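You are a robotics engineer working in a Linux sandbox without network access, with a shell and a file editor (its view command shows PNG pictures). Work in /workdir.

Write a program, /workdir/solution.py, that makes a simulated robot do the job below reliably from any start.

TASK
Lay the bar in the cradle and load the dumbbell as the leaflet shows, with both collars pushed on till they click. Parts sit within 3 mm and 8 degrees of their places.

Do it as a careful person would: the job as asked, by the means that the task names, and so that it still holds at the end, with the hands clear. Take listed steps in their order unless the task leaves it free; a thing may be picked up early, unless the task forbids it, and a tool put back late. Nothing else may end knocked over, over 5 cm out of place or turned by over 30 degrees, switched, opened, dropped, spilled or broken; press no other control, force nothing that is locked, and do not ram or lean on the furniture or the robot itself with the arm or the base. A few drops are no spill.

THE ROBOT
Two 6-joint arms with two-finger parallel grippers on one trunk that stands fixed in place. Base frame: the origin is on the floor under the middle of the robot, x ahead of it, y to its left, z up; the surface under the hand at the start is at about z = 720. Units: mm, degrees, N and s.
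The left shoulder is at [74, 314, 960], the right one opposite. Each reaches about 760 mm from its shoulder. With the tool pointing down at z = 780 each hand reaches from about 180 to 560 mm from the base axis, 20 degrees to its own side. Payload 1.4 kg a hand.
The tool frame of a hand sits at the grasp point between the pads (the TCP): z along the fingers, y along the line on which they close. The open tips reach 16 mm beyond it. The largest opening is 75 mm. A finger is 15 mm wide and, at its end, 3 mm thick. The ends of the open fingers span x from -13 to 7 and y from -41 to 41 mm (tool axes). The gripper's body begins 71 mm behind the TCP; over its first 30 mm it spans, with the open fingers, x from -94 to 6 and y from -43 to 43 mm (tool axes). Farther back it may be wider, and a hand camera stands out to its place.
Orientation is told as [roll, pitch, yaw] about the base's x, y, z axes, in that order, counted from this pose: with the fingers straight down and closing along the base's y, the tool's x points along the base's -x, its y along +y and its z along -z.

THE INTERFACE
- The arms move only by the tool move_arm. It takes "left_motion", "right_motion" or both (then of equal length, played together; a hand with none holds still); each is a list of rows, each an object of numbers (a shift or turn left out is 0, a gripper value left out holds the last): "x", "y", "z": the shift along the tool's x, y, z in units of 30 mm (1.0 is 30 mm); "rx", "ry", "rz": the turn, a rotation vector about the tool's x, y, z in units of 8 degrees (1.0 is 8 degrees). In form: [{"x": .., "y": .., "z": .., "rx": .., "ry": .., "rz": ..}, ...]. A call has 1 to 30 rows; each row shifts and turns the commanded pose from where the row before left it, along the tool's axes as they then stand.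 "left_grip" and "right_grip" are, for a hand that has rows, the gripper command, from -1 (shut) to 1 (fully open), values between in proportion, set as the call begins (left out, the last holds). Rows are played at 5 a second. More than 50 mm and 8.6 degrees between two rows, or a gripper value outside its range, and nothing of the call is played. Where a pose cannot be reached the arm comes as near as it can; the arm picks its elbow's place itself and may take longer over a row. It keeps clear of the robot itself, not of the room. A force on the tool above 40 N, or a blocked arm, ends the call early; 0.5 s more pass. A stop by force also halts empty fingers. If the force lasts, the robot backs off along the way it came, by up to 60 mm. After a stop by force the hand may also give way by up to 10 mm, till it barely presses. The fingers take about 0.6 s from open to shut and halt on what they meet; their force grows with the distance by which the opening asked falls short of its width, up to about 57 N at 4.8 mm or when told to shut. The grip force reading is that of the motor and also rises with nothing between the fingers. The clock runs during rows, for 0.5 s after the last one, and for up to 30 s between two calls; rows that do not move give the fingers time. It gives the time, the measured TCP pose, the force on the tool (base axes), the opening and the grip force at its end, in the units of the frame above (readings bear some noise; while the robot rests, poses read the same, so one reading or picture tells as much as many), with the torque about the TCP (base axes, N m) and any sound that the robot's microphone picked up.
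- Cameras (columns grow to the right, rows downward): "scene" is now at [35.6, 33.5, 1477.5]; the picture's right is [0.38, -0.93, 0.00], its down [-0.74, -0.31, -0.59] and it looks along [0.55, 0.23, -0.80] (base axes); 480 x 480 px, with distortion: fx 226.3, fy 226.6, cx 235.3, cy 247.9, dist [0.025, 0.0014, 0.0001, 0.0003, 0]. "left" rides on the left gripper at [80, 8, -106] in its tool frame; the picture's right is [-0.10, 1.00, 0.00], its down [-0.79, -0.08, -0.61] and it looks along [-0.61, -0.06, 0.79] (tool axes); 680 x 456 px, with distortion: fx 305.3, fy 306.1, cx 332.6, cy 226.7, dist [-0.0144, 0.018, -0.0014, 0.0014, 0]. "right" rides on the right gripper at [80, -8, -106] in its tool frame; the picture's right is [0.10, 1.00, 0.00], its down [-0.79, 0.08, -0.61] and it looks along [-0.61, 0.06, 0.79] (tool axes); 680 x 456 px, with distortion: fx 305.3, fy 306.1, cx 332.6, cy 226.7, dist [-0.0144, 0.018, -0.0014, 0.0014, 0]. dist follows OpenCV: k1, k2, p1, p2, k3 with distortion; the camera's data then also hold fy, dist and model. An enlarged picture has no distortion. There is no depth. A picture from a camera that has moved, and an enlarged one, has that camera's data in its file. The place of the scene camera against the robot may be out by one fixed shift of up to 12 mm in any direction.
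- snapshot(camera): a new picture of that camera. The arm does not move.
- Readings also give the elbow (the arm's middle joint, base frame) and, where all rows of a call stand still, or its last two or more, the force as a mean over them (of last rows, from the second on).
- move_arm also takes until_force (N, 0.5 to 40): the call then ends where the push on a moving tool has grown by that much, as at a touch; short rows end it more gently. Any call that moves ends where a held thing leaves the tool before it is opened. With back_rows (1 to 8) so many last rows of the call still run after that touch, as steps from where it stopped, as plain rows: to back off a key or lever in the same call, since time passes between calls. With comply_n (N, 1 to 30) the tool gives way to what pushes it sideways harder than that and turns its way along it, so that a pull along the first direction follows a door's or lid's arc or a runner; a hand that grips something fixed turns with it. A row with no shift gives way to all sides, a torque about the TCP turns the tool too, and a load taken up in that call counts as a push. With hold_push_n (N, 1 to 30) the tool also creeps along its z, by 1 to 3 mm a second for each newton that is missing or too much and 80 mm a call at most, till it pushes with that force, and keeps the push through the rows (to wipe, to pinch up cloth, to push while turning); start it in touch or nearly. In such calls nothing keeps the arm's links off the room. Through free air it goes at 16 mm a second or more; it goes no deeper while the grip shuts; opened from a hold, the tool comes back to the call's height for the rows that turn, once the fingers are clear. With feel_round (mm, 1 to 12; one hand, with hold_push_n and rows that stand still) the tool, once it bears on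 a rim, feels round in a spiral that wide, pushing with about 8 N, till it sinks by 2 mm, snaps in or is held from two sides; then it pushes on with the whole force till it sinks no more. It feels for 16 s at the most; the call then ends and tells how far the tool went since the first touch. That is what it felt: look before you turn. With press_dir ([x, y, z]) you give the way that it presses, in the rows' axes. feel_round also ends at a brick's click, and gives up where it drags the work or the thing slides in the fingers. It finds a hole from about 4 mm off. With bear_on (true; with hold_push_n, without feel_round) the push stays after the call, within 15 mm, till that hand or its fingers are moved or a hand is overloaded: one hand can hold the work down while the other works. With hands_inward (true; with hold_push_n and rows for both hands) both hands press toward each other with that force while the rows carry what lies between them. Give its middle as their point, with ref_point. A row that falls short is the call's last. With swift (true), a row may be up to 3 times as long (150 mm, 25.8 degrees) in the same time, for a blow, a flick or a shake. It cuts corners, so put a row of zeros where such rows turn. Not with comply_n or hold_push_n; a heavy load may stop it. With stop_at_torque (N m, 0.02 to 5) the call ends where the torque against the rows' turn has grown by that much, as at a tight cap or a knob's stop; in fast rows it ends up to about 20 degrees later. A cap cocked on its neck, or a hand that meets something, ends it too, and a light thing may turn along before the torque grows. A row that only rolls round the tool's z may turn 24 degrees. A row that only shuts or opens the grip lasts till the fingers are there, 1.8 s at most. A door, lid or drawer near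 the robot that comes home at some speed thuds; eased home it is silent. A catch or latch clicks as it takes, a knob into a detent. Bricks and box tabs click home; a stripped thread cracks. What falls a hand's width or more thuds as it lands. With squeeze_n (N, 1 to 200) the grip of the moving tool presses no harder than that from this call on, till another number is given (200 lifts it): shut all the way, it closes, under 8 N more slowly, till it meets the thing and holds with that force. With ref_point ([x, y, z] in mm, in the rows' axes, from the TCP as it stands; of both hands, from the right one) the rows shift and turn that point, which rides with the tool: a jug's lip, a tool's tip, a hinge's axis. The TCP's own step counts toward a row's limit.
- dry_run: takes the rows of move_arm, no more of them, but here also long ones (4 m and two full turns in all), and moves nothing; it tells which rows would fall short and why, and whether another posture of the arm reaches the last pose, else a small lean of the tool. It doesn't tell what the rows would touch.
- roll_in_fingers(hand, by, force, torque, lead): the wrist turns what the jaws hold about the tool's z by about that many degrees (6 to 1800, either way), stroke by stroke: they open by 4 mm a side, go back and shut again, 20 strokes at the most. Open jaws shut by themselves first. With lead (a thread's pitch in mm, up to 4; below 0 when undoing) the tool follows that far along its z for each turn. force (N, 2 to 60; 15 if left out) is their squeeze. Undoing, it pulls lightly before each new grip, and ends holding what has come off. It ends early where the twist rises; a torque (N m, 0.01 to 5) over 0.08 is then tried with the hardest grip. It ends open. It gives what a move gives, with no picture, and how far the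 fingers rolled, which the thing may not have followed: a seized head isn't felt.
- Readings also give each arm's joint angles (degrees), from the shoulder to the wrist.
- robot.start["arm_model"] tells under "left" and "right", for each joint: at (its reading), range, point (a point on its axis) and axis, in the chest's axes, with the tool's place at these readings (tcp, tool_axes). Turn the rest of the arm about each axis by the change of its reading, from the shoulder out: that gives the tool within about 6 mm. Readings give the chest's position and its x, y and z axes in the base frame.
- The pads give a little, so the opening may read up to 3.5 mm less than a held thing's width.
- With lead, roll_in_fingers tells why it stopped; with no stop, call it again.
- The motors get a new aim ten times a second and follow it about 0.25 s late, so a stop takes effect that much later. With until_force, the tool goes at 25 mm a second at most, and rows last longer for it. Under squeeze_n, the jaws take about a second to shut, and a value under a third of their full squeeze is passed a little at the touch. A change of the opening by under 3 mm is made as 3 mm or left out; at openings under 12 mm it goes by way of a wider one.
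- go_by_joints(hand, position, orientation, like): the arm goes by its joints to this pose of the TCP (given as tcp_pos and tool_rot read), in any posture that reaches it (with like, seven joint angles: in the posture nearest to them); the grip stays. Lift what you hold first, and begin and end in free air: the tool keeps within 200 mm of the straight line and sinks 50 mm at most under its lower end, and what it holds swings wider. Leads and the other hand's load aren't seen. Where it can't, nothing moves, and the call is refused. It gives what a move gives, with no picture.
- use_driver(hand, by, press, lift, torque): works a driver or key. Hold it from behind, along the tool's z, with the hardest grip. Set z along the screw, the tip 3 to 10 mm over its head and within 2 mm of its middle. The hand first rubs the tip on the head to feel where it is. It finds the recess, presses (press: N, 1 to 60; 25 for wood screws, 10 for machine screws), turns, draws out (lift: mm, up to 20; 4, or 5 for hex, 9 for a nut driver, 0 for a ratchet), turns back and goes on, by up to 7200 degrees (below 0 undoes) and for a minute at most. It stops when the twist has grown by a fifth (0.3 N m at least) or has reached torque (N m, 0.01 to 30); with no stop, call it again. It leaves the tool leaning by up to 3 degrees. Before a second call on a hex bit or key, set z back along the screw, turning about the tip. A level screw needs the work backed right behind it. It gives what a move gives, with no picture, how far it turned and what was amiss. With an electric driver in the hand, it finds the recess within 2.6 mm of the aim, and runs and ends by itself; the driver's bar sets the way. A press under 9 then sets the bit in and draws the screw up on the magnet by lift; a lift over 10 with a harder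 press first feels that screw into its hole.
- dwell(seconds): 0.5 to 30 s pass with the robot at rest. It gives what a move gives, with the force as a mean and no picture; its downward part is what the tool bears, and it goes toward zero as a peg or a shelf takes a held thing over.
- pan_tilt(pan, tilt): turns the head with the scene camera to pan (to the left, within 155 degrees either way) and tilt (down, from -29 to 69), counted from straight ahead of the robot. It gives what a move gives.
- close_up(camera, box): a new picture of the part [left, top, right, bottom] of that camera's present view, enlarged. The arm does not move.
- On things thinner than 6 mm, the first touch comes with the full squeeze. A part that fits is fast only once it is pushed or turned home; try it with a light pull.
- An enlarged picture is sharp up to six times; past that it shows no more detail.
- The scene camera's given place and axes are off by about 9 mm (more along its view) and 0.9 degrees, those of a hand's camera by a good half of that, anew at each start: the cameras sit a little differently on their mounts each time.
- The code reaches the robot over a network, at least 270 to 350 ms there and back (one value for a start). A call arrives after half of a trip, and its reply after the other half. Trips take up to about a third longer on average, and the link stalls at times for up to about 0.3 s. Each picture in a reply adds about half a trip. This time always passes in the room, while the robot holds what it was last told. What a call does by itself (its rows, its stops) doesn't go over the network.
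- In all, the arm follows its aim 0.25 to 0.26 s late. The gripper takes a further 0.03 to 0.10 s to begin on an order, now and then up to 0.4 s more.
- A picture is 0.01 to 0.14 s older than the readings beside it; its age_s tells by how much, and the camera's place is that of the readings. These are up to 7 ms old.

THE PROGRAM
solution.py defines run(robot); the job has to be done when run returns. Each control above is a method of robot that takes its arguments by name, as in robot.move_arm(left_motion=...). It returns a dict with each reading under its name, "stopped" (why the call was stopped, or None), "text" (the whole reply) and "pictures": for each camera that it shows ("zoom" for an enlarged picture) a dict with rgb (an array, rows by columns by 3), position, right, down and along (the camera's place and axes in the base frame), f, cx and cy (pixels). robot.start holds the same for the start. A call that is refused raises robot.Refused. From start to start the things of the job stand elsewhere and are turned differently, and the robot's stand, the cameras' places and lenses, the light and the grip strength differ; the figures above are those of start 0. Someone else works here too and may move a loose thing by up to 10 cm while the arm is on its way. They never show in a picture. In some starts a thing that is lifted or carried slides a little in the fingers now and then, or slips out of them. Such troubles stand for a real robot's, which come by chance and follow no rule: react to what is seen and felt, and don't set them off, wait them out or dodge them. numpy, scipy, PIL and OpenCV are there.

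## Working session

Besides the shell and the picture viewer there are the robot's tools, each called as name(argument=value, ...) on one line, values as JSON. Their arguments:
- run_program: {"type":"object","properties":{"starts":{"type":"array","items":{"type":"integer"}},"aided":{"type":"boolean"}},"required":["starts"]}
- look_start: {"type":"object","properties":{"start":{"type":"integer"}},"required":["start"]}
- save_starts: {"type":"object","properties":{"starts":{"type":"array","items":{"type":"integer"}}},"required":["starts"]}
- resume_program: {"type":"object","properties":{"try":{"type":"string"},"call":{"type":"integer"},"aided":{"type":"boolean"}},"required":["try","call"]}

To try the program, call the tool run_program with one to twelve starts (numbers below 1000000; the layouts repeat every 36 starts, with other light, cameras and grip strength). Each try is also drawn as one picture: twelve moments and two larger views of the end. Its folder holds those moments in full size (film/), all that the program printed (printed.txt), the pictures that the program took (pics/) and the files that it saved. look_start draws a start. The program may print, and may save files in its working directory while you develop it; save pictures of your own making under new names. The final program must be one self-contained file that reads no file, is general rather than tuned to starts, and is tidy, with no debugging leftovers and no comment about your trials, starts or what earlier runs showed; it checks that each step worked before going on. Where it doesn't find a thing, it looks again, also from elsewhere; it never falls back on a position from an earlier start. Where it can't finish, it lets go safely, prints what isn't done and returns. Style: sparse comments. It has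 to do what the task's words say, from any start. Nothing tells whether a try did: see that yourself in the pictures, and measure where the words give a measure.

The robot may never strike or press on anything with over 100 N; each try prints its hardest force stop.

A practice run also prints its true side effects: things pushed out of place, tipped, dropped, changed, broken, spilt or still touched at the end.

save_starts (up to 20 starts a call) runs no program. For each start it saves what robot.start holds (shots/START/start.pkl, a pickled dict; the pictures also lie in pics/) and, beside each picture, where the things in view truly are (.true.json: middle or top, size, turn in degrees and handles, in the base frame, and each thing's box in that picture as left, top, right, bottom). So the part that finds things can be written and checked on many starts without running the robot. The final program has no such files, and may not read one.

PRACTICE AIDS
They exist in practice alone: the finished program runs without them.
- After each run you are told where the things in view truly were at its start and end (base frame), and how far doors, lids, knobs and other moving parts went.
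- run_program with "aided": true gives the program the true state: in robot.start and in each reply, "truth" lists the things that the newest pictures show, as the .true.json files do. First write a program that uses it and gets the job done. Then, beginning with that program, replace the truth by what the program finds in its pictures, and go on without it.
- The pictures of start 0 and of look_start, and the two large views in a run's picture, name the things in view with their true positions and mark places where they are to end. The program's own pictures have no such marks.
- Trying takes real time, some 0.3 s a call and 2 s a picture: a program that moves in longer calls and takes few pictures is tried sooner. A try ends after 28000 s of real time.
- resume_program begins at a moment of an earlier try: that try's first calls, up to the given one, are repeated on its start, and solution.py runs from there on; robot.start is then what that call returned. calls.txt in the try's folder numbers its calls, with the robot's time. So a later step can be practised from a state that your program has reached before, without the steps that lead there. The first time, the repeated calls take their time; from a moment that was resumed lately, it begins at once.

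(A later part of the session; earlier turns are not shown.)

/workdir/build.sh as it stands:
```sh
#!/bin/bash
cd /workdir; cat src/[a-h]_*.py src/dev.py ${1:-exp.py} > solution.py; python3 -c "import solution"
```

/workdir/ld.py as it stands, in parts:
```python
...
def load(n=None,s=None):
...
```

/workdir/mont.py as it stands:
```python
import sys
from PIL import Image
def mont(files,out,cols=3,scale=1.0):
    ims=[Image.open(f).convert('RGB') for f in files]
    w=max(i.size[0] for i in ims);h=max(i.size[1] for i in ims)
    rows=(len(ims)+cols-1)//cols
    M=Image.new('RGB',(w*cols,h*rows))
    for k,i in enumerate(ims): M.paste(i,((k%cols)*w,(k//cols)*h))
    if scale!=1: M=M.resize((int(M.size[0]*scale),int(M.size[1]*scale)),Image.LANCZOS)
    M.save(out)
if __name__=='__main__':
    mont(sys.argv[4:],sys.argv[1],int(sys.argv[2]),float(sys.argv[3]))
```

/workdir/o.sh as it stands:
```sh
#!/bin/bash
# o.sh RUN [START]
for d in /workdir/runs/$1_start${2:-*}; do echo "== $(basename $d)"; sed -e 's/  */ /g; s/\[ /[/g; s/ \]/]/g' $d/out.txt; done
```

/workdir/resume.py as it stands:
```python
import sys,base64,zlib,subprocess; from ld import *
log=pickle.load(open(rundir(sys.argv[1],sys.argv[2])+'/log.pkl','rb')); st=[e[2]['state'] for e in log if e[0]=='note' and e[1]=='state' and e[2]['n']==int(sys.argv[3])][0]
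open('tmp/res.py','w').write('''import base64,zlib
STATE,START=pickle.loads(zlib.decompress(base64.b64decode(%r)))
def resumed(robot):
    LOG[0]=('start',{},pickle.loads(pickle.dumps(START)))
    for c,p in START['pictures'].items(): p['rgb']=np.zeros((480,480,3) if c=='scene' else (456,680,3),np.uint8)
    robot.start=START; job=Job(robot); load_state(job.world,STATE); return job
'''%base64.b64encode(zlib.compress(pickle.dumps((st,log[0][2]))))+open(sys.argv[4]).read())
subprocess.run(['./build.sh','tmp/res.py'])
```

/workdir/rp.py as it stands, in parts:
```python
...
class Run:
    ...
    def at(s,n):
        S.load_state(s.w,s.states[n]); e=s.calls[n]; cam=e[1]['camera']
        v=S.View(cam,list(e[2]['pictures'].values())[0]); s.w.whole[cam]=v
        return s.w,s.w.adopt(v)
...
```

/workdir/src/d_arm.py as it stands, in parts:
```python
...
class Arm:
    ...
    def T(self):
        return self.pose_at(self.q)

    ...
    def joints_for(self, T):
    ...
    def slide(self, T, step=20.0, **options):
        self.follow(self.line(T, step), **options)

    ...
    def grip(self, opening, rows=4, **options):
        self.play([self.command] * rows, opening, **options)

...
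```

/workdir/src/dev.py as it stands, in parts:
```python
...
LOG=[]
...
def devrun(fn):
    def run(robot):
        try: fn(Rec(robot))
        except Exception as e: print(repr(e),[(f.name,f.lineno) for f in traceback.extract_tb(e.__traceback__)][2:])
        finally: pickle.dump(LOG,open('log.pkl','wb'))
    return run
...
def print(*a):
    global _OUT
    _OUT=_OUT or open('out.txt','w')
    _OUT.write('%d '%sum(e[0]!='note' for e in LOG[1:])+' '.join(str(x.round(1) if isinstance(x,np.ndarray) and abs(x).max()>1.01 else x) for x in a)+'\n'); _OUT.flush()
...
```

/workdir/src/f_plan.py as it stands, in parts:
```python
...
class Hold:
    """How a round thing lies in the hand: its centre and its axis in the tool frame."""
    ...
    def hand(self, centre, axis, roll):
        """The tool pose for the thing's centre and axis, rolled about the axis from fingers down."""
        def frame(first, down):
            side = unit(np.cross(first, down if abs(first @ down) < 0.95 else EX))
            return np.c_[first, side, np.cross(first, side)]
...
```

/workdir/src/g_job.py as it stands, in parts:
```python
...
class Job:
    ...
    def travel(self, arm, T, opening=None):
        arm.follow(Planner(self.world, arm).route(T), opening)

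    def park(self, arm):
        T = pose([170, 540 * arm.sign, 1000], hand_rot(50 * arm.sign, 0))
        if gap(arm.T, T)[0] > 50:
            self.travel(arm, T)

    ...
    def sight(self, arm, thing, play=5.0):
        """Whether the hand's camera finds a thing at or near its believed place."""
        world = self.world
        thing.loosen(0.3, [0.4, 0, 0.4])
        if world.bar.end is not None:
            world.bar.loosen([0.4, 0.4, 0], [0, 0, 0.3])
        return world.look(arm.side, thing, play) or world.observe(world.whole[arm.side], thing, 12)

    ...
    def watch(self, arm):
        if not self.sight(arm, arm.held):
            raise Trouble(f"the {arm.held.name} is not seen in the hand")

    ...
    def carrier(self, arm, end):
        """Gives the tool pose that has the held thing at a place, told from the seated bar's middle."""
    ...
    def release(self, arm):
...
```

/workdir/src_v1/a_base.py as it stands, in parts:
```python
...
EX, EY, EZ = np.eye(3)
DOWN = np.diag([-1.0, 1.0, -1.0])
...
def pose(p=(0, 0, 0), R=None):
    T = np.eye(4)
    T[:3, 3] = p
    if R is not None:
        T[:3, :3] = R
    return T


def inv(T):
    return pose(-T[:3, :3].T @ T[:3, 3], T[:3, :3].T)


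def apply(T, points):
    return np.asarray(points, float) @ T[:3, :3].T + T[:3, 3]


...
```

View /workdir/runs/023_start4/film.png

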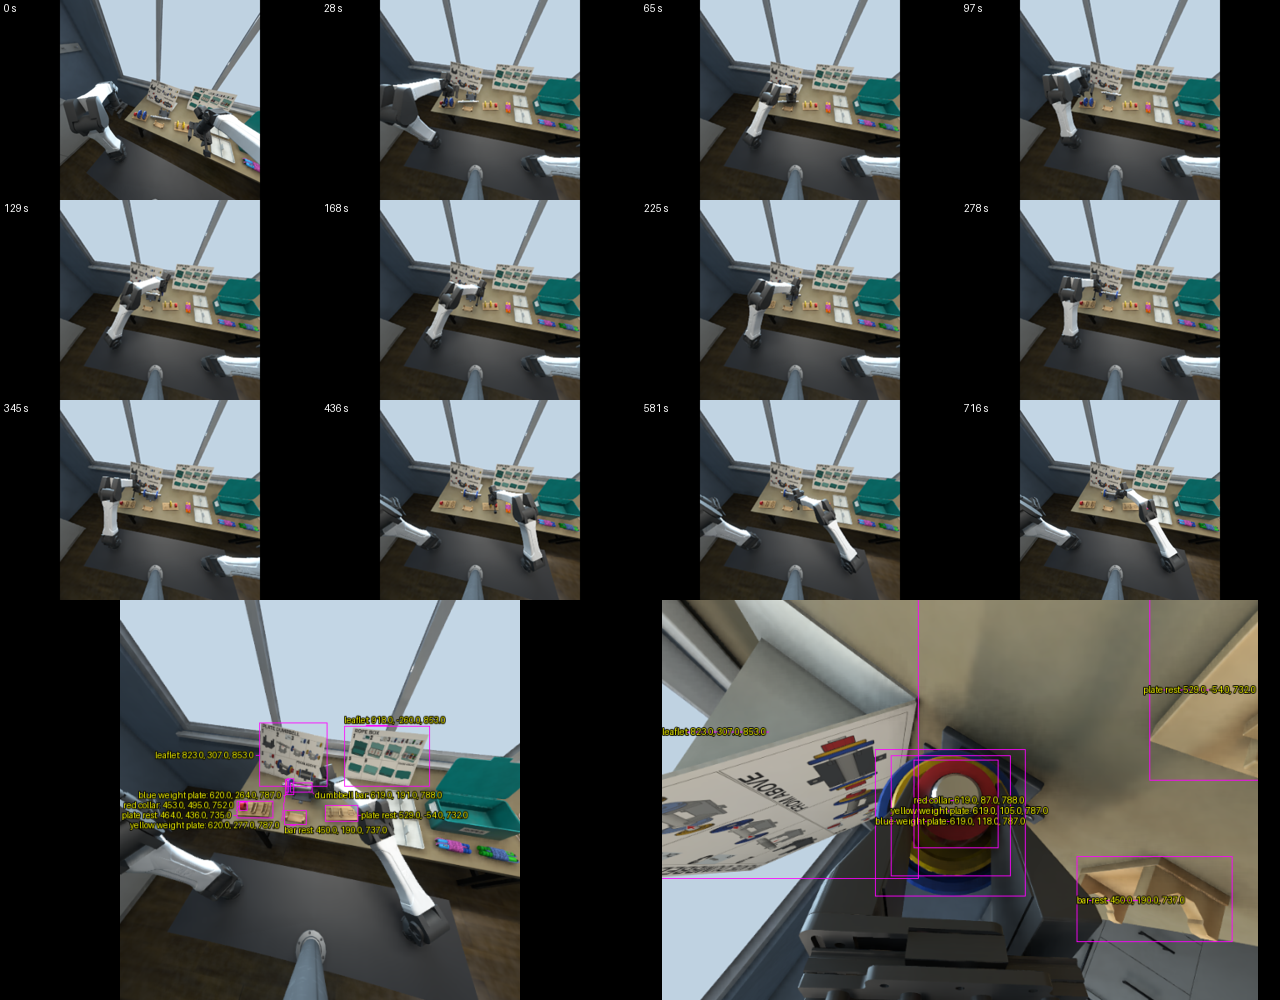

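```bash
cd /workdir && python3 - <<'E'
from ld import *
log,pics=load('023','4')
n=0
for e in log[1:]:
    if e[0]=='note': continue
    n+=1
    if 270<=n<=277:
        print(n,e[0]); 
        if n in(271,276): print(e[2]['text'])
        print([(x['name'],x['centre']) for x in e[2].get('truth',[]) if 'collar' in x['name'] or 'bar' in x['name'] or 'yellow' in x['name']])
print(e[2].keys())
E
```

```text
270 snapshot
[('dumbbell bar', [619.0, 191.0, 788.0]), ('yellow weight plate', [620.0, 277.0, 787.0]), ('yellow weight plate', [619.0, 105.0, 787.0]), ('red collar', [453.0, 495.0, 752.0]), ('red collar', [619.0, 74.0, 788.0]), ('bar rest', [450.0, 190.0, 737.0])]
271 move_arm
clock: 706.1
left_tcp_pos: [166.0, 535.1, 1002.1]
left_tool_rot: [-1.1, -0.9, 49.8]
left_force: [0.2, -0.5, 0.4]
left_ft_torque: [0.0, 0.0, 0.0]
left_opening: 35.9
left_grasp_force: 0.1
left_joint angles: [-64.2, 5.8, 0.0, 93.3, 80.3, 88.7, -14.3]
left_elbow: [79.9, 341.9, 1223.1]
right_tcp_pos: [616.0, 78.1, 789.7]
right_tool_rot: [-32.1, -30.0, 105.6]
right_force: [-11.7, -9.6, 2.2]
right_ft_torque: [0.06, -0.11, 0.09]
right_opening: 43.0
right_grasp_force: 53.3
right_joint angles: [34.0, 78.3, 0.0, 31.0, 29.7, 76.4, -57.7]
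right_elbow: [290.9, -143.8, 1014.0]
right joints allow a turn about the tool's z of: [10.0, -60.0]
chest position: [-0.1, -0.0, 960.0]
chest axes: [[1.0, 0.0, 0.0], [0.0, 1.0, 0.0], [0.0, 0.0, 1.0]]
head pan, tilt: [10.0, 55.9]
stops so far: 1
[('dumbbell bar', [619.0, 191.0, 788.0]), ('yellow weight plate', [620.0, 277.0, 787.0]), ('yellow weight plate', [619.0, 105.0, 787.0]), ('red collar', [453.0, 495.0, 752.0]), ('red collar', [619.0, 87.0, 788.0]), ('bar rest', [450.0, 190.0, 737.0])]
272 move_arm
[('dumbbell bar', [619.0, 191.0, 788.0]), ('yellow weight plate', [620.0, 277.0, 787.0]), ('yellow weight plate', [619.0, 105.0, 787.0]), ('red collar', [453.0, 495.0, 752.0]), ('red collar', [619.0, 87.0, 788.0]), ('bar rest', [450.0, 190.0, 737.0])]
273 move_arm
[('dumbbell bar', [619.0, 191.0, 788.0]), ('yellow weight plate', [620.0, 277.0, 787.0]), ('yellow weight plate', [619.0, 105.0, 787.0]), ('red collar', [453.0, 495.0, 752.0]), ('red collar', [619.0, 87.0, 788.0]), ('bar rest', [450.0, 190.0, 737.0])]
274 move_arm
[('dumbbell bar', [619.0, 191.0, 788.0]), ('yellow weight plate', [620.0, 277.0, 787.0]), ('yellow weight plate', [619.0, 105.0, 787.0]), ('red collar', [453.0, 495.0, 752.0]), ('red collar', [619.0, 87.0, 788.0]), ('bar rest', [450.0, 190.0, 737.0])]
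275 move_arm
[('dumbbell bar', [619.0, 191.0, 788.0]), ('yellow weight plate', [620.0, 277.0, 787.0]), ('yellow weight plate', [619.0, 105.0, 787.0]), ('red collar', [453.0, 495.0, 752.0]), ('red collar', [619.0, 87.0, 788.0]), ('bar rest', [450.0, 190.0, 737.0])]
276 move_arm
clock: 715.3
left_tcp_pos: [166.1, 535.1, 1002.1]
left_tool_rot: [-1.1, -0.9, 49.8]
left_force: [-1.8, -0.7, 0.7]
left_ft_torque: [0.0, 0.02, 0.02]
left_opening: 35.9
left_grasp_force: 0.0
left_joint angles: [-64.1, 5.8, 0.0, 93.3, 80.3, 88.7, -14.3]
left_elbow: [79.9, 341.9, 1223.1]
right_tcp_pos: [615.7, 78.5, 790.0]
right_tool_rot: [-32.3, -30.1, 105.8]
right_force: [4.4, 2.7, -0.1]
right_ft_torque: [-0.06, 0.0, -0.01]
right_opening: 43.0
right_grasp_force: 54.0
right_joint angles: [34.0, 77.8, 0.0, 32.0, 29.0, 76.3, -57.7]
right_elbow: [289.8, -144.9, 1016.0]
right joints allow a turn about the tool's z of: [10.0, -60.0]
chest position: [-0.1, 0.1, 960.0]
chest axes: [[1.0, 0.0001, 0.0], [-0.0001, 1.0, 0.0], [0.0, 0.0, 1.0]]
head pan, tilt: [10.0, 55.9]
stops so far: 2
stopped in row 5 (right hand): the arm was blocked; the commanded pose is now the measured one
[('dumbbell bar', [619.0, 191.0, 788.0]), ('yellow weight plate', [620.0, 277.0, 787.0]), ('yellow weight plate', [619.0, 105.0, 787.0]), ('red collar', [453.0, 495.0, 752.0]), ('red collar', [619.0, 87.0, 788.0]), ('bar rest', [450.0, 190.0, 737.0])]
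dict_keys(['n', 'side', 'want', 'got', 'wantT', 'gotT', 'way', 'lead', 'rows', 'held'])
```

```bash
cd /workdir && cat > exp1.py <<'E'
def main(robot):
    r=robot.start; side='right'
    def rep(r,tag):
        print(tag,r['clock'],r[side+'_tcp_pos'],r[side+'_tool_rot'],r[side+'_force'],r[side+'_ft_torque'],r[side+'_opening'],r[side+'_joint angles'],r['text'].split('stops so far')[1],[x['centre'] for x in r.get('truth',[]) if 'collar' in x['name'] or 'dumbbell' in x['name']])
    for f in (8,14,20,26):
        R=Rotation.from_euler("xyz", r[side + "_tool_rot"], degrees=True).as_matrix() @ DOWN
        r=robot.move_arm(right_motion=[{}]*15,hold_push_n=f,press_dir=(R.T@EY).tolist())
        rep(r,f)
        if 'click' in r['text']: break
    r=robot.snapshot(camera='right'); print([(x['centre'],x['yaw']) for x in r.get('truth',[]) if 'collar' in x['name'] or 'dumbbell' in x['name']])
run=devrun(main)
E
./build.sh exp1.py && echo ok
```

```text
ok
```

resume_program(try="023_start4", call=271, aided=true)

```text
start 4: the program ran to its end; ended at 712 s after 5 calls; force stops 0; side effects: db collar1 is still touched; picture: runs/024_start4/film.png
truly, at the start (base frame, mm): dumbbell bar middle [534.0, 206.0, 741.0], turned 103.0 degrees; blue weight plate middle [460.0, 435.0, 778.0], turned 8.0 degrees; yellow weight plate middle [520.0, 7.0, 767.0], turned -168.0 degrees; blue weight plate middle [468.0, 376.0, 778.0], turned 8.0 degrees; yellow weight plate middle [532.0, -52.0, 767.0], turned -168.0 degrees; red collar middle [453.0, 495.0, 752.0], turned 8.0 degrees; red collar middle [539.0, -111.0, 752.0], turned 12.0 degrees; plate rest middle [529.0, -52.0, 732.0], turned -78.0 degrees; plate rest middle [464.0, 436.0, 735.0],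 turned -82.0 degrees; orange wound rope middle [551.0, -250.0, 736.0], turned -92.0 degrees; white rope tray middle [474.0, -395.0, 745.0], turned -90.0 degrees; bar rest middle [450.0, 190.0, 737.0], turned -90.0 degrees
truly, at the end (base frame, mm): dumbbell bar middle [620.0, 191.0, 788.0], turned 90.0 degrees; blue weight plate middle [620.0, 264.0, 787.0], turned 0.0 degrees; yellow weight plate middle [620.0, 277.0, 787.0], turned 0.0 degrees; blue weight plate middle [619.0, 118.0, 787.0], turned 0.0 degrees; yellow weight plate middle [620.0, 105.0, 787.0], turned -1.0 degrees; red collar middle [453.0, 495.0, 752.0], turned 8.0 degrees; red collar middle [620.0, 86.0, 788.0], turned -6.0 degrees; plate rest middle [529.0, -54.0, 732.0], turned -78.0 degrees; bar rest middle [450.0, 190.0, 737.0], turned -90.0 degrees; leaflet middle [823.0, 307.0, 853.0], turned -101.0 degrees; plate rest middle [464.0, 436.0, 735.0], turned -82.0 degrees; leaflet middle [918.0, -260.0, 853.0], turned -90.0 degrees
```

```bash
cd /workdir && ./o.sh 024
```

```text
== 024_start4
1 8 708.0 [614.8, 77.9, 789.7] [-30.3, -29.2, 103.7] [-4.0, -6.6, 4.0] [0.28, -0.15, 0.24] 43.0 [34.2, 84.3, 0.0, 17.8, 38.5, 77.5, -56.9] : 1 [[620.0, 191.0, 788.0], [453.0, 495.0, 752.0], [620.0, 86.0, 788.0]]
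2 14 709.0 [614.5, 77.9, 789.7] [-30.2, -29.0, 103.5] [-4.3, -6.0, 2.7] [0.25, -0.15, 0.25] 43.0 [34.3, 84.5, 0.0, 17.3, 38.9, 77.7, -56.8] : 1 [[620.0, 191.0, 788.0], [453.0, 495.0, 752.0], [620.0, 86.0, 788.0]]
3 20 710.1 [614.5, 78.2, 789.9] [-30.3, -28.8, 103.4] [-0.8, -3.9, 3.9] [0.17, 0.08, 0.25] 43.0 [34.4, 84.8, 0.0, 16.6, 39.2, 78.0, -56.7] : 1 [[620.0, 191.0, 788.0], [453.0, 495.0, 752.0], [620.0, 86.0, 788.0]]
4 26 711.2 [614.5, 78.4, 790.0] [-30.4, -28.7, 103.3] [1.3, -3.3, 2.7] [0.16, 0.04, 0.22] 43.0 [34.5, 85.0, 0.0, 16.3, 39.4, 78.3, -56.7] : 1 [[620.0, 191.0, 788.0], [453.0, 495.0, 752.0], [620.0, 86.0, 788.0]]
5 [([620.0, 191.0, 788.0], 90.0), ([453.0, 495.0, 752.0], 8.0), ([620.0, 86.0, 788.0], -6.0)]
```

```bash
cd /workdir && python3 show.py 023 4 176 202 flF; python3 - <<'E'
from ld import *
log,pics=load('023','4')
for e in log:
    if e[0]=='note' and e[1]=='look' and 176<=e[2]['n']<=245:
        k=e[2]; t=[t for t in k['things'] if t[0]=='yellow plate']; t=min(t,key=lambda t:t[1][1,3])
        print(k['n'],[(x['centre'],x['yaw'],x['size']) for x in k['truth'] if 'yellow' in x['name'] and x['centre'][1]<190], t[1][:3,1].round(3))
E
```

```text
176 r 8 to [516. -56. 835.] err [-0.8 -1.8 -0.5] [-0.1  0.3 -0.5  0.8  0.1 -0.3] F [-1.  0. -7.] 10.8
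177 LOOK cra81 blu95 blu94 yel190 col100 bar86 | yel[ -90. -245.   21.] e[ 4.9  1.8 -5.2]
178 r 7 to [584.  57. 859.] err [1.1 0.4 5. ] [ 0.  -0.7  0.9 -1.5  0.2 -0.1] F [-7. -7. -1.] 10.8
179 LOOK cra89 blu96 blu97 yel74 bar91 | yel[  -7. -136.   69.] e[ 8.1  1.7 -1.4]
180 r 12 to [584.  57. 797.] err [ 3.4  0.3 -0.3] [-0.2  0.6 -0.9 -0.2  0.2 -0. ] F [-9. -9.  1.] 10.8
181 r 10 to [584.  62. 797.] err [ 1.2 -2.1  0.7] [-0.2 -0.2  0.2 -0.2  0.  -0. ] F [-8. -9.  0.] 10.8
182 r 10 to [584.  62. 797.] err [ 0.1 -0.2 -1.4] [ 0.   0.3 -0.2  0.1  0.2 -0. ] F [-9. -8.  0.] 10.8
183 r 10 to [584.  62. 797.] err [-1.  -1.9  0.1] [-0.1 -0.5  0.8 -0.2 -0.3 -0. ] F [-8. -8.  1.] 10.8
184 LOOK cra76 blu89 blu100 yel81 bar77 | yel[ -11. -131.   -1.] e[ 6.7 -0.2 -1. ]
185 r 10 to [584.  63. 797.] err [ 0.  -1.  -1.5] [-0.1  0.1  0.1 -0.  -0.  -0.2] F [-9. -9.  0.] 10.8
186 r 10 to [584.  63. 797.] err [0.2 0.9 0.3] [-0.   0.  -0.1  0.1 -0.3 -0.1] F [-8. -9. -0.] 10.8
187 LOOK cra73 blu78 blu100 yel80 bar78 | bar[0. 0. 0.] e[-0.9 -0.4 -0.9] yel[  -8. -127.    1.] e[ 5.4  0.6 -1.4]
188 r 6 to [584.  80. 797.] err [ 4.  -9.8 -0.7] [-0.6  0.1  0.   0.3  1.2 -0.2] F [ -9. -11.  -0.] 10.8
189 LOOK cra74 blu84 blu97 yel79 bar77 | bar[0. 0. 0.] e[-1.  -0.6 -0.9] blu[ -1. -73.  -1.] e[ 0.6  0.6 -1.2] yel[  -4. -123.    0.] e[ 6.1  0.5 -1.5]
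190 r 27 to [584.  80. 797.] err [ 6.2 -8.7 -0. ] [-0.8  0.2 -0.1 -0.3  0.5 -0.2] F [-10. -10.  -0.] 10.8
191 LOOK cra74 blu88 blu97 yel79 bar82 | bar[0. 0. 0.] e[-1.1 -0.8 -0.9] blu[ -1. -73.  -1.] e[ 0.6  0.6 -1.2] yel[  -2. -120.    0.] e[ 5.4 -0.2 -1. ]
192 r 12 to [584.  63. 797.] err [-0.2 -0.4  0.1] [-0.1 -0.1 -0.2  0.6 -0.1  0.5] F [ -9. -10.   1.] 10.8
193 LOOK cra75 blu90 blu100 yel78 bar82 | bar[0. 0. 0.] e[-1.1 -0.9 -0.9] yel[  -8. -129.    1.] e[ 4.7  0.5 -1.5]
194 r 6 to [585.  79. 797.] err [ 4.1 -9.2 -0.4] [-0.6  0.1 -0.1  0.3  1.2  0. ] F [-10. -12.   0.] 10.8
195 LOOK cra73 blu84 blu100 yel75 bar79 | bar[-1.  0.  0.] e[-0.2 -1.  -0.9] blu[ -1. -73.  -1.] e[ 0.7  0.6 -1.3] yel[  -3. -122.    0.] e[ 4.7 -0.1 -1.2]
196 r 27 to [585.  79. 797.] err [ 5.6 -6.5 -0.3] [-0.7  0.1  0.3 -0.9  0.2 -0.2] F [-5. -7.  0.] 10.8
197 LOOK cra76 blu86 blu100 yel73 bar82 | bar[0. 0. 0.] e[-1.2 -1.1 -0.9] blu[ -1. -73.  -1.] e[ 0.7  0.6 -1.3] yel[  -2. -118.    0.] e[ 4.7 -0.  -1.3]
198 r 7 to [585.  92. 797.] err [  4.5 -15.1  -0.9] [-0.8 -0.1  0.3  0.8  1.9 -0.5] F [ -9. -12.  -0.] 10.8
199 r 6 to [585.  92. 797.] err [  4.2 -13.4  -1.1] [-0.7  0.  -0.   1.   1.6 -0.4] F [-6. -9.  1.] 10.8
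200 r 5 to [585.  92. 797.] err [  3.9 -11.9  -1.3] [-0.6  0.1 -0.2  0.9  1.5 -0.3] F [-11. -16.   1.] 10.8
201 STOP stopped in row 8 (right hand): the arm was blocked (hand on something outside); the commanded pose is now the measured one
201 r 5 to [585.  92. 797.] err [  5.  -15.5  -1.9] [-0.8  0.   0.5  0.3  2.  -0.6] F [1. 2. 0.] 10.8
177 [([530.0, -55.0, 809.0], -150.0, [74.0, 74.0, 11.0])] [-0.23  0.97 -0.04]
179 [([613.0, 54.0, 857.0], 2.0, [74.0, 74.0, 11.0])] [-0.01  1.    0.01]
184 [([609.0, 59.0, 787.0], 0.0, [74.0, 74.0, 11.0])] [ 0.  1. -0.]
187 [([612.0, 63.0, 789.0], 0.0, [74.0, 74.0, 11.0])] [ 0.  1. -0.]
189 [([616.0, 67.0, 788.0], -4.0, [74.0, 74.0, 11.0])] [ 0.03  1.   -0.02]
191 [([618.0, 70.0, 788.0], -2.0, [74.0, 74.0, 11.0])] [ 0.03  1.   -0.01]
193 [([612.0, 61.0, 789.0], 0.0, [74.0, 74.0, 11.0])] [0.01 1.   0.  ]
195 [([617.0, 68.0, 788.0], -4.0, [74.0, 74.0, 11.0])] [ 0.03  1.   -0.01]
197 [([618.0, 72.0, 788.0], -1.0, [74.0, 74.0, 11.0])] [0.02 1.   0.  ]
205 [([613.0, 61.0, 864.0], 2.0, [74.0, 74.0, 11.0])] [-0.01  1.    0.02]
210 [([615.0, 62.0, 792.0], 0.0, [74.0, 74.0, 11.0])] [0.01 1.   0.  ]
214 [([613.0, 63.0, 788.0], -1.0, [74.0, 74.0, 11.0])] [ 0.01  1.   -0.  ]
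216 [([617.0, 68.0, 788.0], -4.0, [74.0, 74.0, 11.0])] [ 0.03  1.   -0.02]
218 [([617.0, 68.0, 788.0], -5.0, [74.0, 74.0, 11.0])] [ 0.04  1.   -0.03]
220 [([614.0, 63.0, 787.0], 0.0, [74.0, 74.0, 11.0])] [ 0.01  1.   -0.  ]
222 [([618.0, 68.0, 788.0], -3.0, [74.0, 74.0, 11.0])] [ 0.03  1.   -0.02]
224 [([618.0, 71.0, 788.0], -2.0, [74.0, 74.0, 11.0])] [ 0.02  1.   -0.01]
229 [([619.0, 73.0, 788.0], -7.0, [74.0, 74.0, 11.0])] [ 0.04  1.   -0.05]
233 [([620.0, 74.0, 787.0], -6.0, [74.0, 74.0, 11.0])] [ 0.1   0.99 -0.  ]
235 [([620.0, 74.0, 787.0], -6.0, [74.0, 74.0, 11.0])] [ 0.1   0.99 -0.  ]
244 [([620.0, 105.0, 787.0], 0.0, [74.0, 74.0, 11.0])] [0.07 1.   0.  ]
```

```bash
cd /workdir && ls runs/023_start4/ov_1[89]*; python3 mont.py tmp/m.png 2 1 runs/023_start4/ov_187.jpg runs/023_start4/ov_189.jpg runs/023_start4/ov_197.jpg runs/023_start4/ov_229.jpg
```

```text
runs/023_start4/ov_184.jpg
runs/023_start4/ov_187.jpg
runs/023_start4/ov_189.jpg
runs/023_start4/ov_191.jpg
runs/023_start4/ov_193.jpg
runs/023_start4/ov_195.jpg
runs/023_start4/ov_197.jpg
```

View /workdir/tmp/m.png

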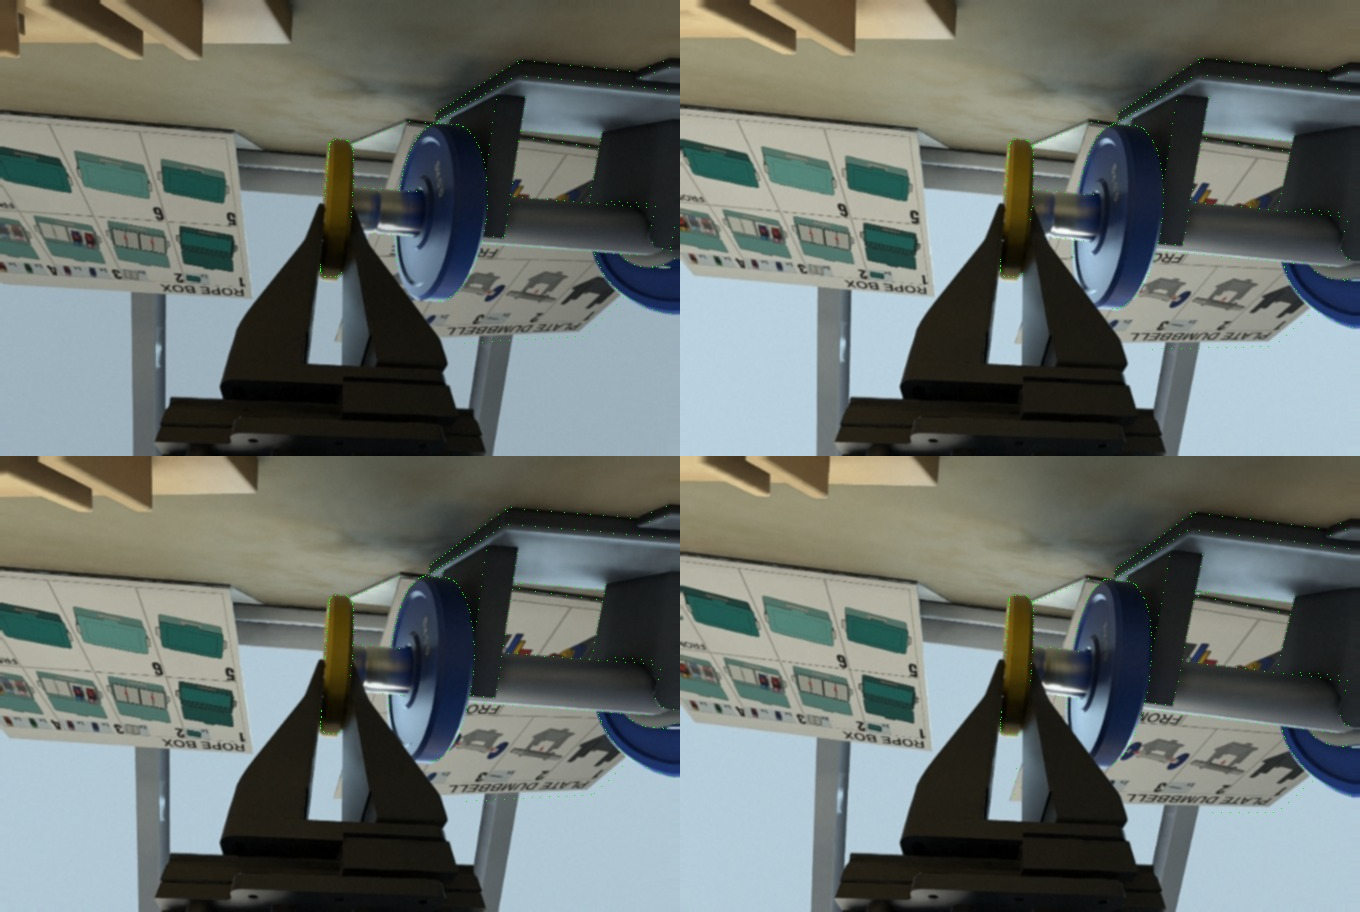

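```bash
cd /workdir && python3 show.py 023 4 158 179 flF; cat rp.py; cat replay.py
```

```text
158 l 24 to [ 170.  540. 1001.] err [-2.6  0.1  1.2] [-0.5 -0.4  0.1  0.  -0.  -0.1] F [3. 4. 2.] 35.9
160 r 33 to [453.  99. 879.] err [-1.4  1.8  0.3] [ 0.2  0.1 -0.3  0.4  0.1  0.2] F [-5. -7.  1.] 75.0
162 r 7 to [461. 163. 813.] err [-0.7 -1.  -3.7] [-0.   0.3  0.2 -0.1 -0.1 -0.1] F [ -4. -12.   2.] 75.0
164 r 11 to [484. -59. 867.] err [-0.3  2.4 -2.1] [ 0.3  0.3 -0.1 -0.2  0.2  0.6] F [ 7.  5. -0.] 75.0
165 LOOK cra79 blu91 blu94 yel181 col95 bar84 | 
166 r 2 to [492. -61. 836.] err [ 0.6  0.9 -0.2] [-0.   0.3 -0.5  0.3 -0.2  0. ] F [-1.  0.  2.] 75.0
167 LOOK cra84 blu97 blu94 yel94 col99 bar88 | 
168 r 6 to [501. -58. 818.] err [ 2.1 -2.4  2. ] [-0.3 -0.4  0.3 -0.4  0.1 -0.3] F [-8. -4.  1.] 25.1
169 r 10 to [501. -58. 818.] err [ 1.8 -0.3  2.1] [-0.  -0.1 -0.2  0.   0.3  0.1] F [-8. -5.  1.] 25.1
170 r 7 to [514. -55. 791.] err [-0.9 -0.3  0.6] [-0.  -0.5  0.8 -0.6 -0.2 -0. ] F [-8. -4.  1.] 25.1
171 LOOK cra81 blu93 blu95 yel183 col100 bar87 | yel[ -88. -242.  -21.] e[-2.2 -0.8 -5.5]
172 r 9 to [515. -54. 790.] err [ 2.7 -1.5  2. ] [-0.3 -0.  -0.4  0.1 -0.1 -0.3] F [-9. -5.  1.] 25.1
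173 r 9 to [515. -54. 790.] err [ 0.9 -2.1  0.9] [-0.2 -0.4  0.5 -0.4  0.1 -0.1] F [-8. -4.  1.] 25.1
174 r 9 to [515. -54. 790.] err [ 0.6 -2.1  0.8] [-0.2 -0.2  0.1  0.1  0.2  0. ] F [-9. -4.  1.] 25.1
176 r 8 to [516. -56. 835.] err [-0.8 -1.8 -0.5] [-0.1  0.3 -0.5  0.8  0.1 -0.3] F [-1.  0. -7.] 10.8
177 LOOK cra81 blu95 blu94 yel190 col100 bar86 | yel[ -90. -245.   21.] e[ 4.9  1.8 -5.2]
178 r 7 to [584.  57. 859.] err [1.1 0.4 5. ] [ 0.  -0.7  0.9 -1.5  0.2 -0.1] F [-7. -7. -1.] 10.8
179 LOOK cra89 blu96 blu97 yel74 bar91 | yel[  -7. -136.   69.] e[ 8.1  1.7 -1.4]
from ld import *; import solution as S
class Run:
    def __init__(s,n,start):
        s.log,s.pics=load(n,start); s.states={e[2]['n']:e[2]['state'] for e in s.log if e[0]=='note' and e[1]=='state'}
        s.calls=[None]+[e for e in s.log[1:] if e[0]!='note']; s.w=S.World(Fake(s.log))
        s.looks={e[2]['n']:e[2] for e in s.log if e[0]=='note' and e[1]=='look'}
    def at(s,n):
        S.load_state(s.w,s.states[n]); e=s.calls[n]; cam=e[1]['camera']
        v=S.View(cam,list(e[2]['pictures'].values())[0]); s.w.whole[cam]=v
        return s.w,s.w.adopt(v)
def edgepic(w,v,things,b,sc=3,gain=1):
    im=cv2.resize((255*(v.rgb/255)**(1/gain)).clip(0,255).astype(np.uint8)[b[1]:b[3],b[0]:b[2],::-1],None,fx=sc,fy=sc,interpolation=cv2.INTER_CUBIC)
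    for t in things:
        uv,nm,_=S.image_outline(v,S.inv(w.eye(v))@t.T,w.outliner(v,t))
        if not len(uv): continue
        off,cl=v.edges(t.kind.colour,uv,nm,3)
        for p,n,o,c in zip(uv,nm,off,cl):
            a=(p+0.5-b[:2])*sc; cv2.circle(im,tuple(a.astype(int)),1,(0,255,0) if c>0.15 and abs(o)<1.3 else (0,0,255),-1)
    return im
import sys,time; from rp import *; from t10 import truthworld
def replay(n,s,lo=0,hi=9999,verbose=False,hook=None):
    r=Run(n,s); w=r.w; ref=S.World(Fake(r.log)); C=truthworld(s%36).cradle.centre+[0,0,68]
    first=min(r.looks); S.load_state(w,r.states[first]); ns=sorted(r.states); errs=[]; target=None
    for k in range(first,min(hi,ns[-1])+1):
        e=r.calls[k]; nxt=min(x for x in ns if x>=k); S.load_state(ref,r.states[nxt])
        if e[0]=='move_arm':
            a=w.arms['left' if 'left_motion' in e[1] else 'right']; g=e[1].get(a.side+'_grip'); ra=ref.arms[a.side]
            if a.held and not ra.held and g is not None: target=a.held; a.bears=0; a.push=np.zeros(3); a.held.pass_to(None,S.spread(.5,[1,0,1])); a.held=None
            a.read(e[2])
            if ra.held and not a.held and g==-1:
                t=w.marks[ref.marks.index(ra.held)]; t.pass_to(a,S.spread(1,[2,0,2])); a.held=t; t.in_slot=False
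                for o in w.things:
                    if o.in_slot: o.loosen([1,1,0],[0,0,.7])
        if k not in r.looks: continue
        for a,b in zip(w.arms.values(),ref.arms.values()): a.bears,a.push=b.bears,b.push
        for t,u in zip(w.marks,ref.marks):
            if t is w.bar and t.end!=u.end: t.put(w.cradle.T@S.pose(68*S.EZ),S.spread([.6,.6,.3],[.1,.01,.6]),w.cradle.rates())
            if u.known and not t.known: t.put(w.cradle.T@S.inv(ref.cradle.T)@u.T,S.spread(8,8),w.cradle.rates())
            t.end,t.known=u.end,u.known
        cam=e[1]['camera']; a=w.arms[cam]; v=w.adopt(S.View(cam,e[2]['pictures'][cam]))
        t=a.held or target or min((t for t in w.marks[1:-1] if t.known),key=lambda t:S.norm(t.centre-S.apply(a.T,[0,0,60]))); target=None
        t.loosen(.3,[.4,0,.4])
        if w.bar.end is not None: w.bar.loosen([.4,.4,0],[0,0,.3])
        for u in sorted((u for u in w.marks if u.known),key=lambda u:u is not t): w.observe(v,u,5*(u is t))
        if hook: hook(k,w,v,t)
        tr=[np.array(x['centre'])-C for x in r.looks[k]['truth'] if t.name.split()[0] in x['name'] and 'rope' not in x['name'] and 'rest' not in x['name']]
        est=S.apply(S.inv(w.cradle.T),t.centre)-68*S.EZ
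        if tr:
            c=min(tr,key=lambda c:S.norm(c-est))
            if a.held and abs(c[0])<10 and c[2]<35: errs.append((t.name[:3],k,est-c))
            if verbose and k>=lo: print(k,' '.join(f"{u.name[:3]}{u.merit*100:.0f}" for u in w.marks[:-1] if u.known and u.merit is not None),'|',t.name[:3],c,(est-c).round(1),*([S.apply(S.inv(w.eye(v)),t.centre).round(1)] if a.held else []))
    return errs
def summary(errs):
    out=[]; g=[]
    for e in errs+[('',9999,0)]:
        if g and (e[1]-g[-1][1]>12):
            E=np.array([x[2] for x in g]); out.append(f"{g[0][0]}@{g[0][1]} {E.mean(0).round(1)} max{np.linalg.norm(E,axis=1).max():.1f}"); g=[]
        g.append(e)
    return ' '.join(out).replace('  ',' ').replace('[ ','[')
def job(a): return f'{a} '+summary(replay(*a))
if __name__=='__main__':
    if sys.argv[1]=='v': replay(*map(int,sys.argv[2:]),verbose=True)
    else:
        import multiprocessing as mp
        for l in mp.Pool(4).map(job,[tuple(map(int,a.split(':'))) for a in sys.argv[1:]]): print(l)
```

```bash
cd /workdir && cat > t18.py <<'E'
from rp import *
import sys
r=Run(23,4); ims=[]
for n in (165,167,171,177,179,187):
    w,v=r.at(n)
    for t,(nm,T,m) in zip(w.marks,r.looks[n]['things']): pass
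    im=cv2.imread(f'runs/023_start4/ov_{n:03d}.jpg')[60:300,260:420]
    im=(255*(im/255)**0.6).astype(np.uint8)
    ims.append(cv2.resize(im,None,fx=3,fy=3,interpolation=cv2.INTER_CUBIC))
cv2.imwrite('tmp/m.png',np.vstack([np.hstack(ims[:3]),np.hstack(ims[3:])]))
E
python3 t18.py
```

```text
(no output)
```

View /workdir/tmp/m.png

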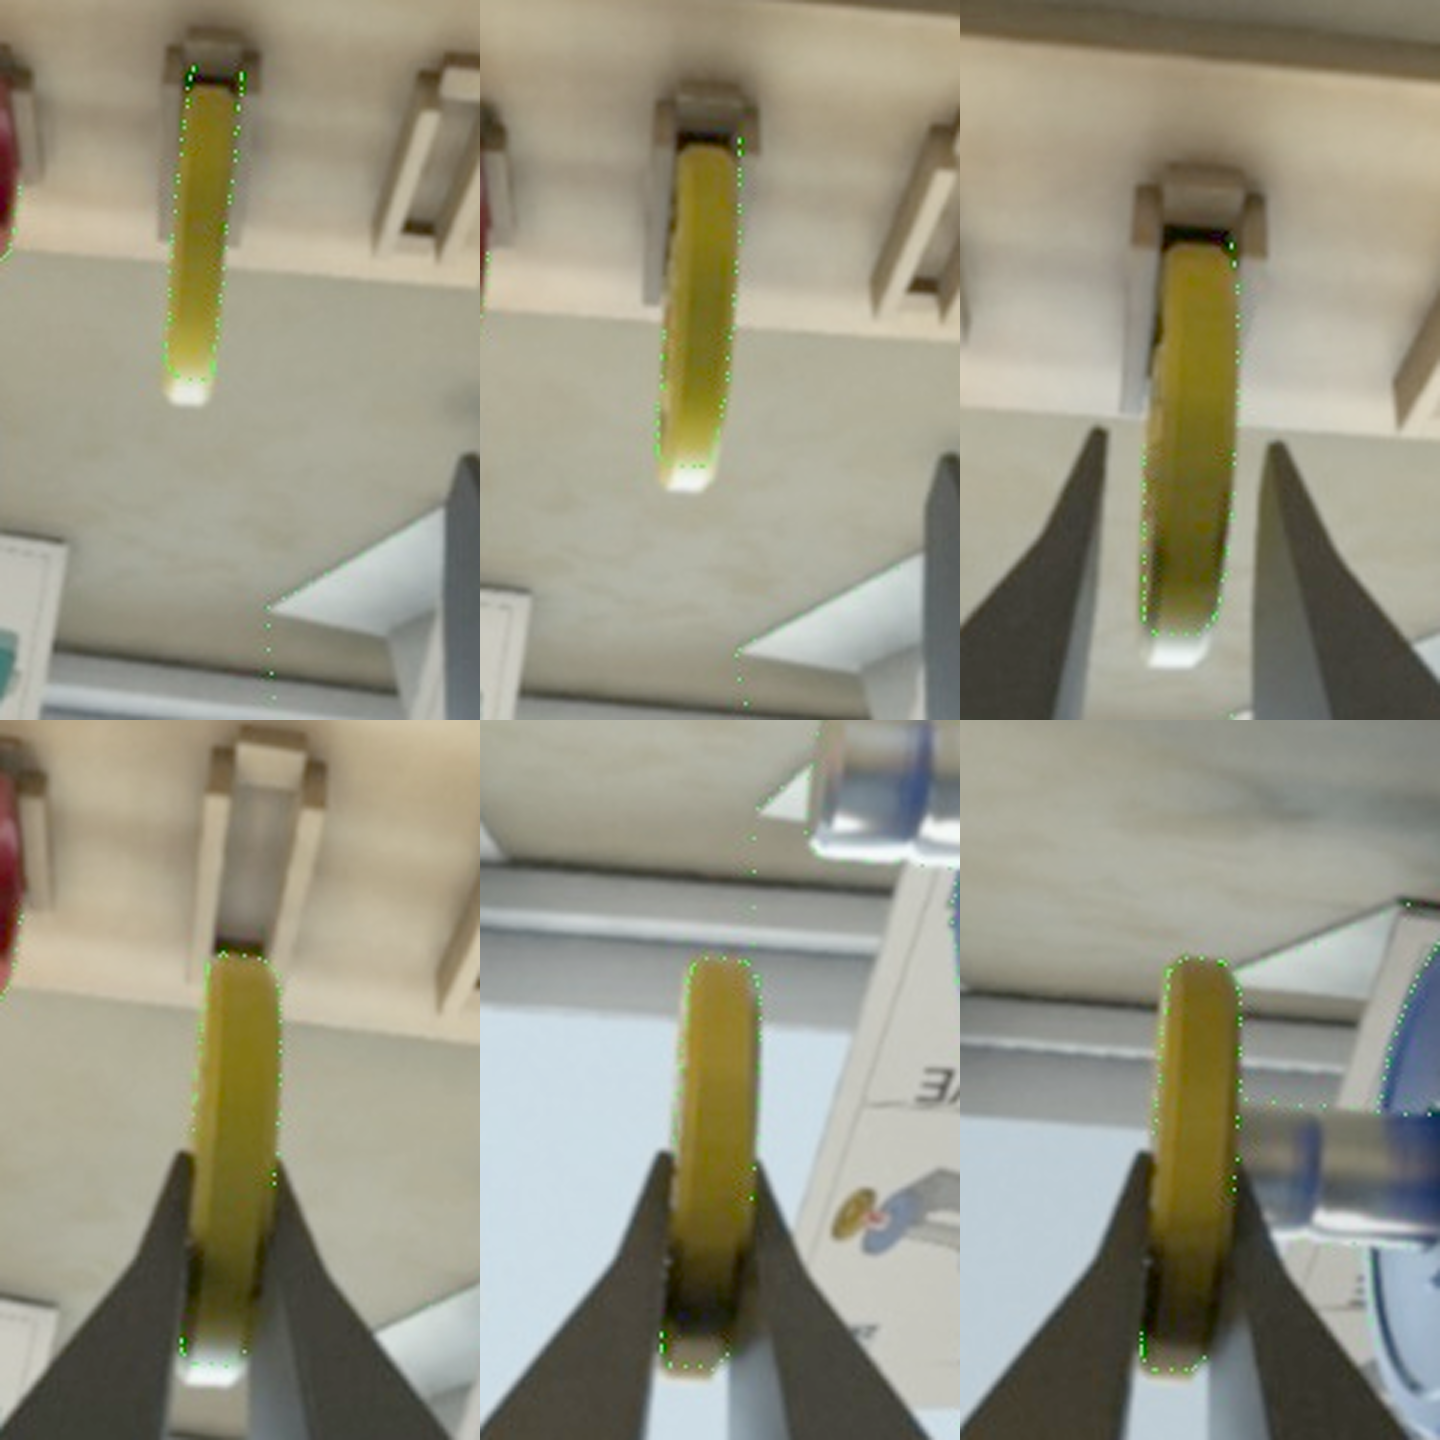

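```bash
cd /workdir && cat > exp1.py <<'E'
def main(robot):
    job=resumed(robot); world=job.world; arm=job.right; thing=arm.held; end=-1
    def tr(): print([(x['name'][:3],x['centre'],x['yaw']) for x in robot.truth if abs(x['centre'][0]-620)<20])
    at=job.carrier(arm,end)
    arm.slide(at(0,102),3,free=False)
    job.watch(arm); job.release(arm); thing.end=end; job.sight(arm,thing); tr()
    job.park(arm); arm=job.left
    hold=Hold([0.5,0,31],EY,57)
    def at(back=0): return hold.hand(apply(job.frame(),[0,end*86.5,0]),world.bar.axis,-35)@pose(-back*EZ)
    print(at(), np.degrees(arm.joints_for(at())))
    job.travel(arm,at(50),70); job.sight(arm,thing)
    arm.slide(at(15),4); job.sight(arm,thing); tr()
    arm.slide(at(),3,free=False); print(apply(inv(job.frame())@arm.T,hold.at))
    job.sight(arm,thing); print(apply(inv(job.frame())@arm.T,hold.at))
    arm.heard=''; arm.grip(0,6); print(arm.opening,arm.heard.split('stops so far')[1], LOG[-1][2].keys())
    job.sight(arm,thing); tr(); print(apply(inv(job.frame())@arm.T,hold.at))
    arm.grip(70); arm.slide(at(50),6); job.sight(arm,thing); tr()
run=devrun(main)
E
python3 resume.py 023 4 270 exp1.py && echo ok
```

```text
ok
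```

resume_program(try="023_start4", call=270, aided=true)

```text
start 4: the program ran to its end; ended at 756 s after 20 calls; force stops 0; side effects: none; picture: runs/025_start4/film.png
truly, at the start (base frame, mm): dumbbell bar middle [534.0, 206.0, 741.0], turned 103.0 degrees; blue weight plate middle [460.0, 435.0, 778.0], turned 8.0 degrees; yellow weight plate middle [520.0, 7.0, 767.0], turned -168.0 degrees; blue weight plate middle [468.0, 376.0, 778.0], turned 8.0 degrees; yellow weight plate middle [532.0, -52.0, 767.0], turned -168.0 degrees; red collar middle [453.0, 495.0, 752.0], turned 8.0 degrees; red collar middle [539.0, -111.0, 752.0], turned 12.0 degrees; plate rest middle [529.0, -52.0, 732.0], turned -78.0 degrees; plate rest middle [464.0, 436.0, 735.0], turned -82.0 degrees; orange wound rope middle [551.0, -250.0, 736.0], turned -92.0 degrees; white rope tray middle [474.0, -395.0, 745.0], turned -90.0 degrees; bar rest middle [450.0, 190.0, 737.0], turned -90.0 degrees
truly, at the end (base frame, mm): dumbbell bar middle [619.0, 191.0, 788.0], turned 90.0 degrees; blue weight plate middle [620.0, 264.0, 787.0], turned 0.0 degrees; blue weight plate middle [619.0, 118.0, 787.0], turned 0.0 degrees; yellow weight plate middle [619.0, 105.0, 787.0], turned 0.0 degrees; red collar middle [619.0, 88.0, 788.0], turned 0.0 degrees; bar rest middle [450.0, 190.0, 737.0], turned -90.0 degrees; plate rest middle [529.0, -54.0, 732.0], turned -78.0 degrees; leaflet middle [823.0, 307.0, 853.0], turned -101.0 degrees; plate rest middle [464.0, 436.0, 735.0], turned -82.0 degrees; blue wound rope middle [435.0, -606.0, 736.0], turned -2.0 degrees; orange wound rope middle [551.0, -250.0, 736.0], turned -92.0 degrees; white rope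 tray middle [474.0, -395.0, 745.0], turned -90.0 degrees; green wound rope middle [432.0, -797.0, 736.0], turned 177.0 degrees
```

```bash
cd /workdir && ./o.sh 025; ls runs/025_start4
```

```text
== 025_start4
0 lean 30 17.5
6 [('dum', [619.0, 191.0, 788.0], 90.0), ('blu', [620.0, 264.0, 787.0], 0.0), ('yel', [620.0, 277.0, 787.0], 0.0), ('blu', [619.0, 118.0, 787.0], -1.0), ('yel', [619.0, 105.0, 787.0], -1.0), ('red', [619.0, 86.0, 787.0], 0.0)]
8 [[-0.8 0. 0.6 603.1]
 [0. 1. -0. 104.5]
 [-0.6 -0. -0.8 812.9]
 [0. 0. 0. 1.]] [21.7 56.1 63.9 26.6 100.6 16.8]
13 [('dum', [619.0, 191.0, 788.0], 90.0), ('blu', [620.0, 264.0, 787.0], 0.0), ('yel', [620.0, 277.0, 787.0], 0.0), ('blu', [619.0, 118.0, 787.0], -1.0), ('yel', [619.0, 105.0, 787.0], -1.0), ('red', [619.0, 86.0, 787.0], 0.0)]
14 [0.5 -86.4 -0.4]
15 [0.3 -85.6 -1.1]
16 54.7 : 1 dict_keys(['stopped', 'text', 'clock', 'left_tcp_pos', 'left_tool_rot', 'left_force', 'left_mean force', 'left_ft_torque', 'left_opening', 'left_grasp_force', 'left_joint angles', 'left_elbow', 'right_tcp_pos', 'right_tool_rot', 'right_force', 'right_mean force', 'right_ft_torque', 'right_opening', 'right_grasp_force', 'right_joint angles', 'right_elbow', "left joints allow a turn about the tool's z of", 'chest position', 'chest axes', 'head pan, tilt', 'heard', 'stops so far', 'truth', 'pictures'])
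17 [('dum', [619.0, 191.0, 788.0], 90.0), ('blu', [620.0, 264.0, 787.0], 0.0), ('yel', [620.0, 276.0, 787.0], 0.0), ('blu', [619.0, 118.0, 787.0], 0.0), ('yel', [619.0, 105.0, 787.0], 0.0), ('red', [619.0, 88.0, 788.0], -4.0)]
17 [1.2 -85.4 -0.9]
20 [('dum', [619.0, 191.0, 788.0], 90.0), ('blu', [620.0, 264.0, 787.0], 0.0), ('yel', [620.0, 276.0, 787.0], 0.0), ('blu', [619.0, 118.0, 787.0], 0.0), ('yel', [619.0, 105.0, 787.0], 0.0), ('red', [619.0, 88.0, 788.0], 0.0)]
calls.txt
film
film.png
log.pkl
out.txt
ov_002.jpg
ov_006.jpg
ov_011.jpg
ov_013.jpg
ov_015.jpg
ov_017.jpg
ov_020.jpg
pics
printed.txt
solution.py
```

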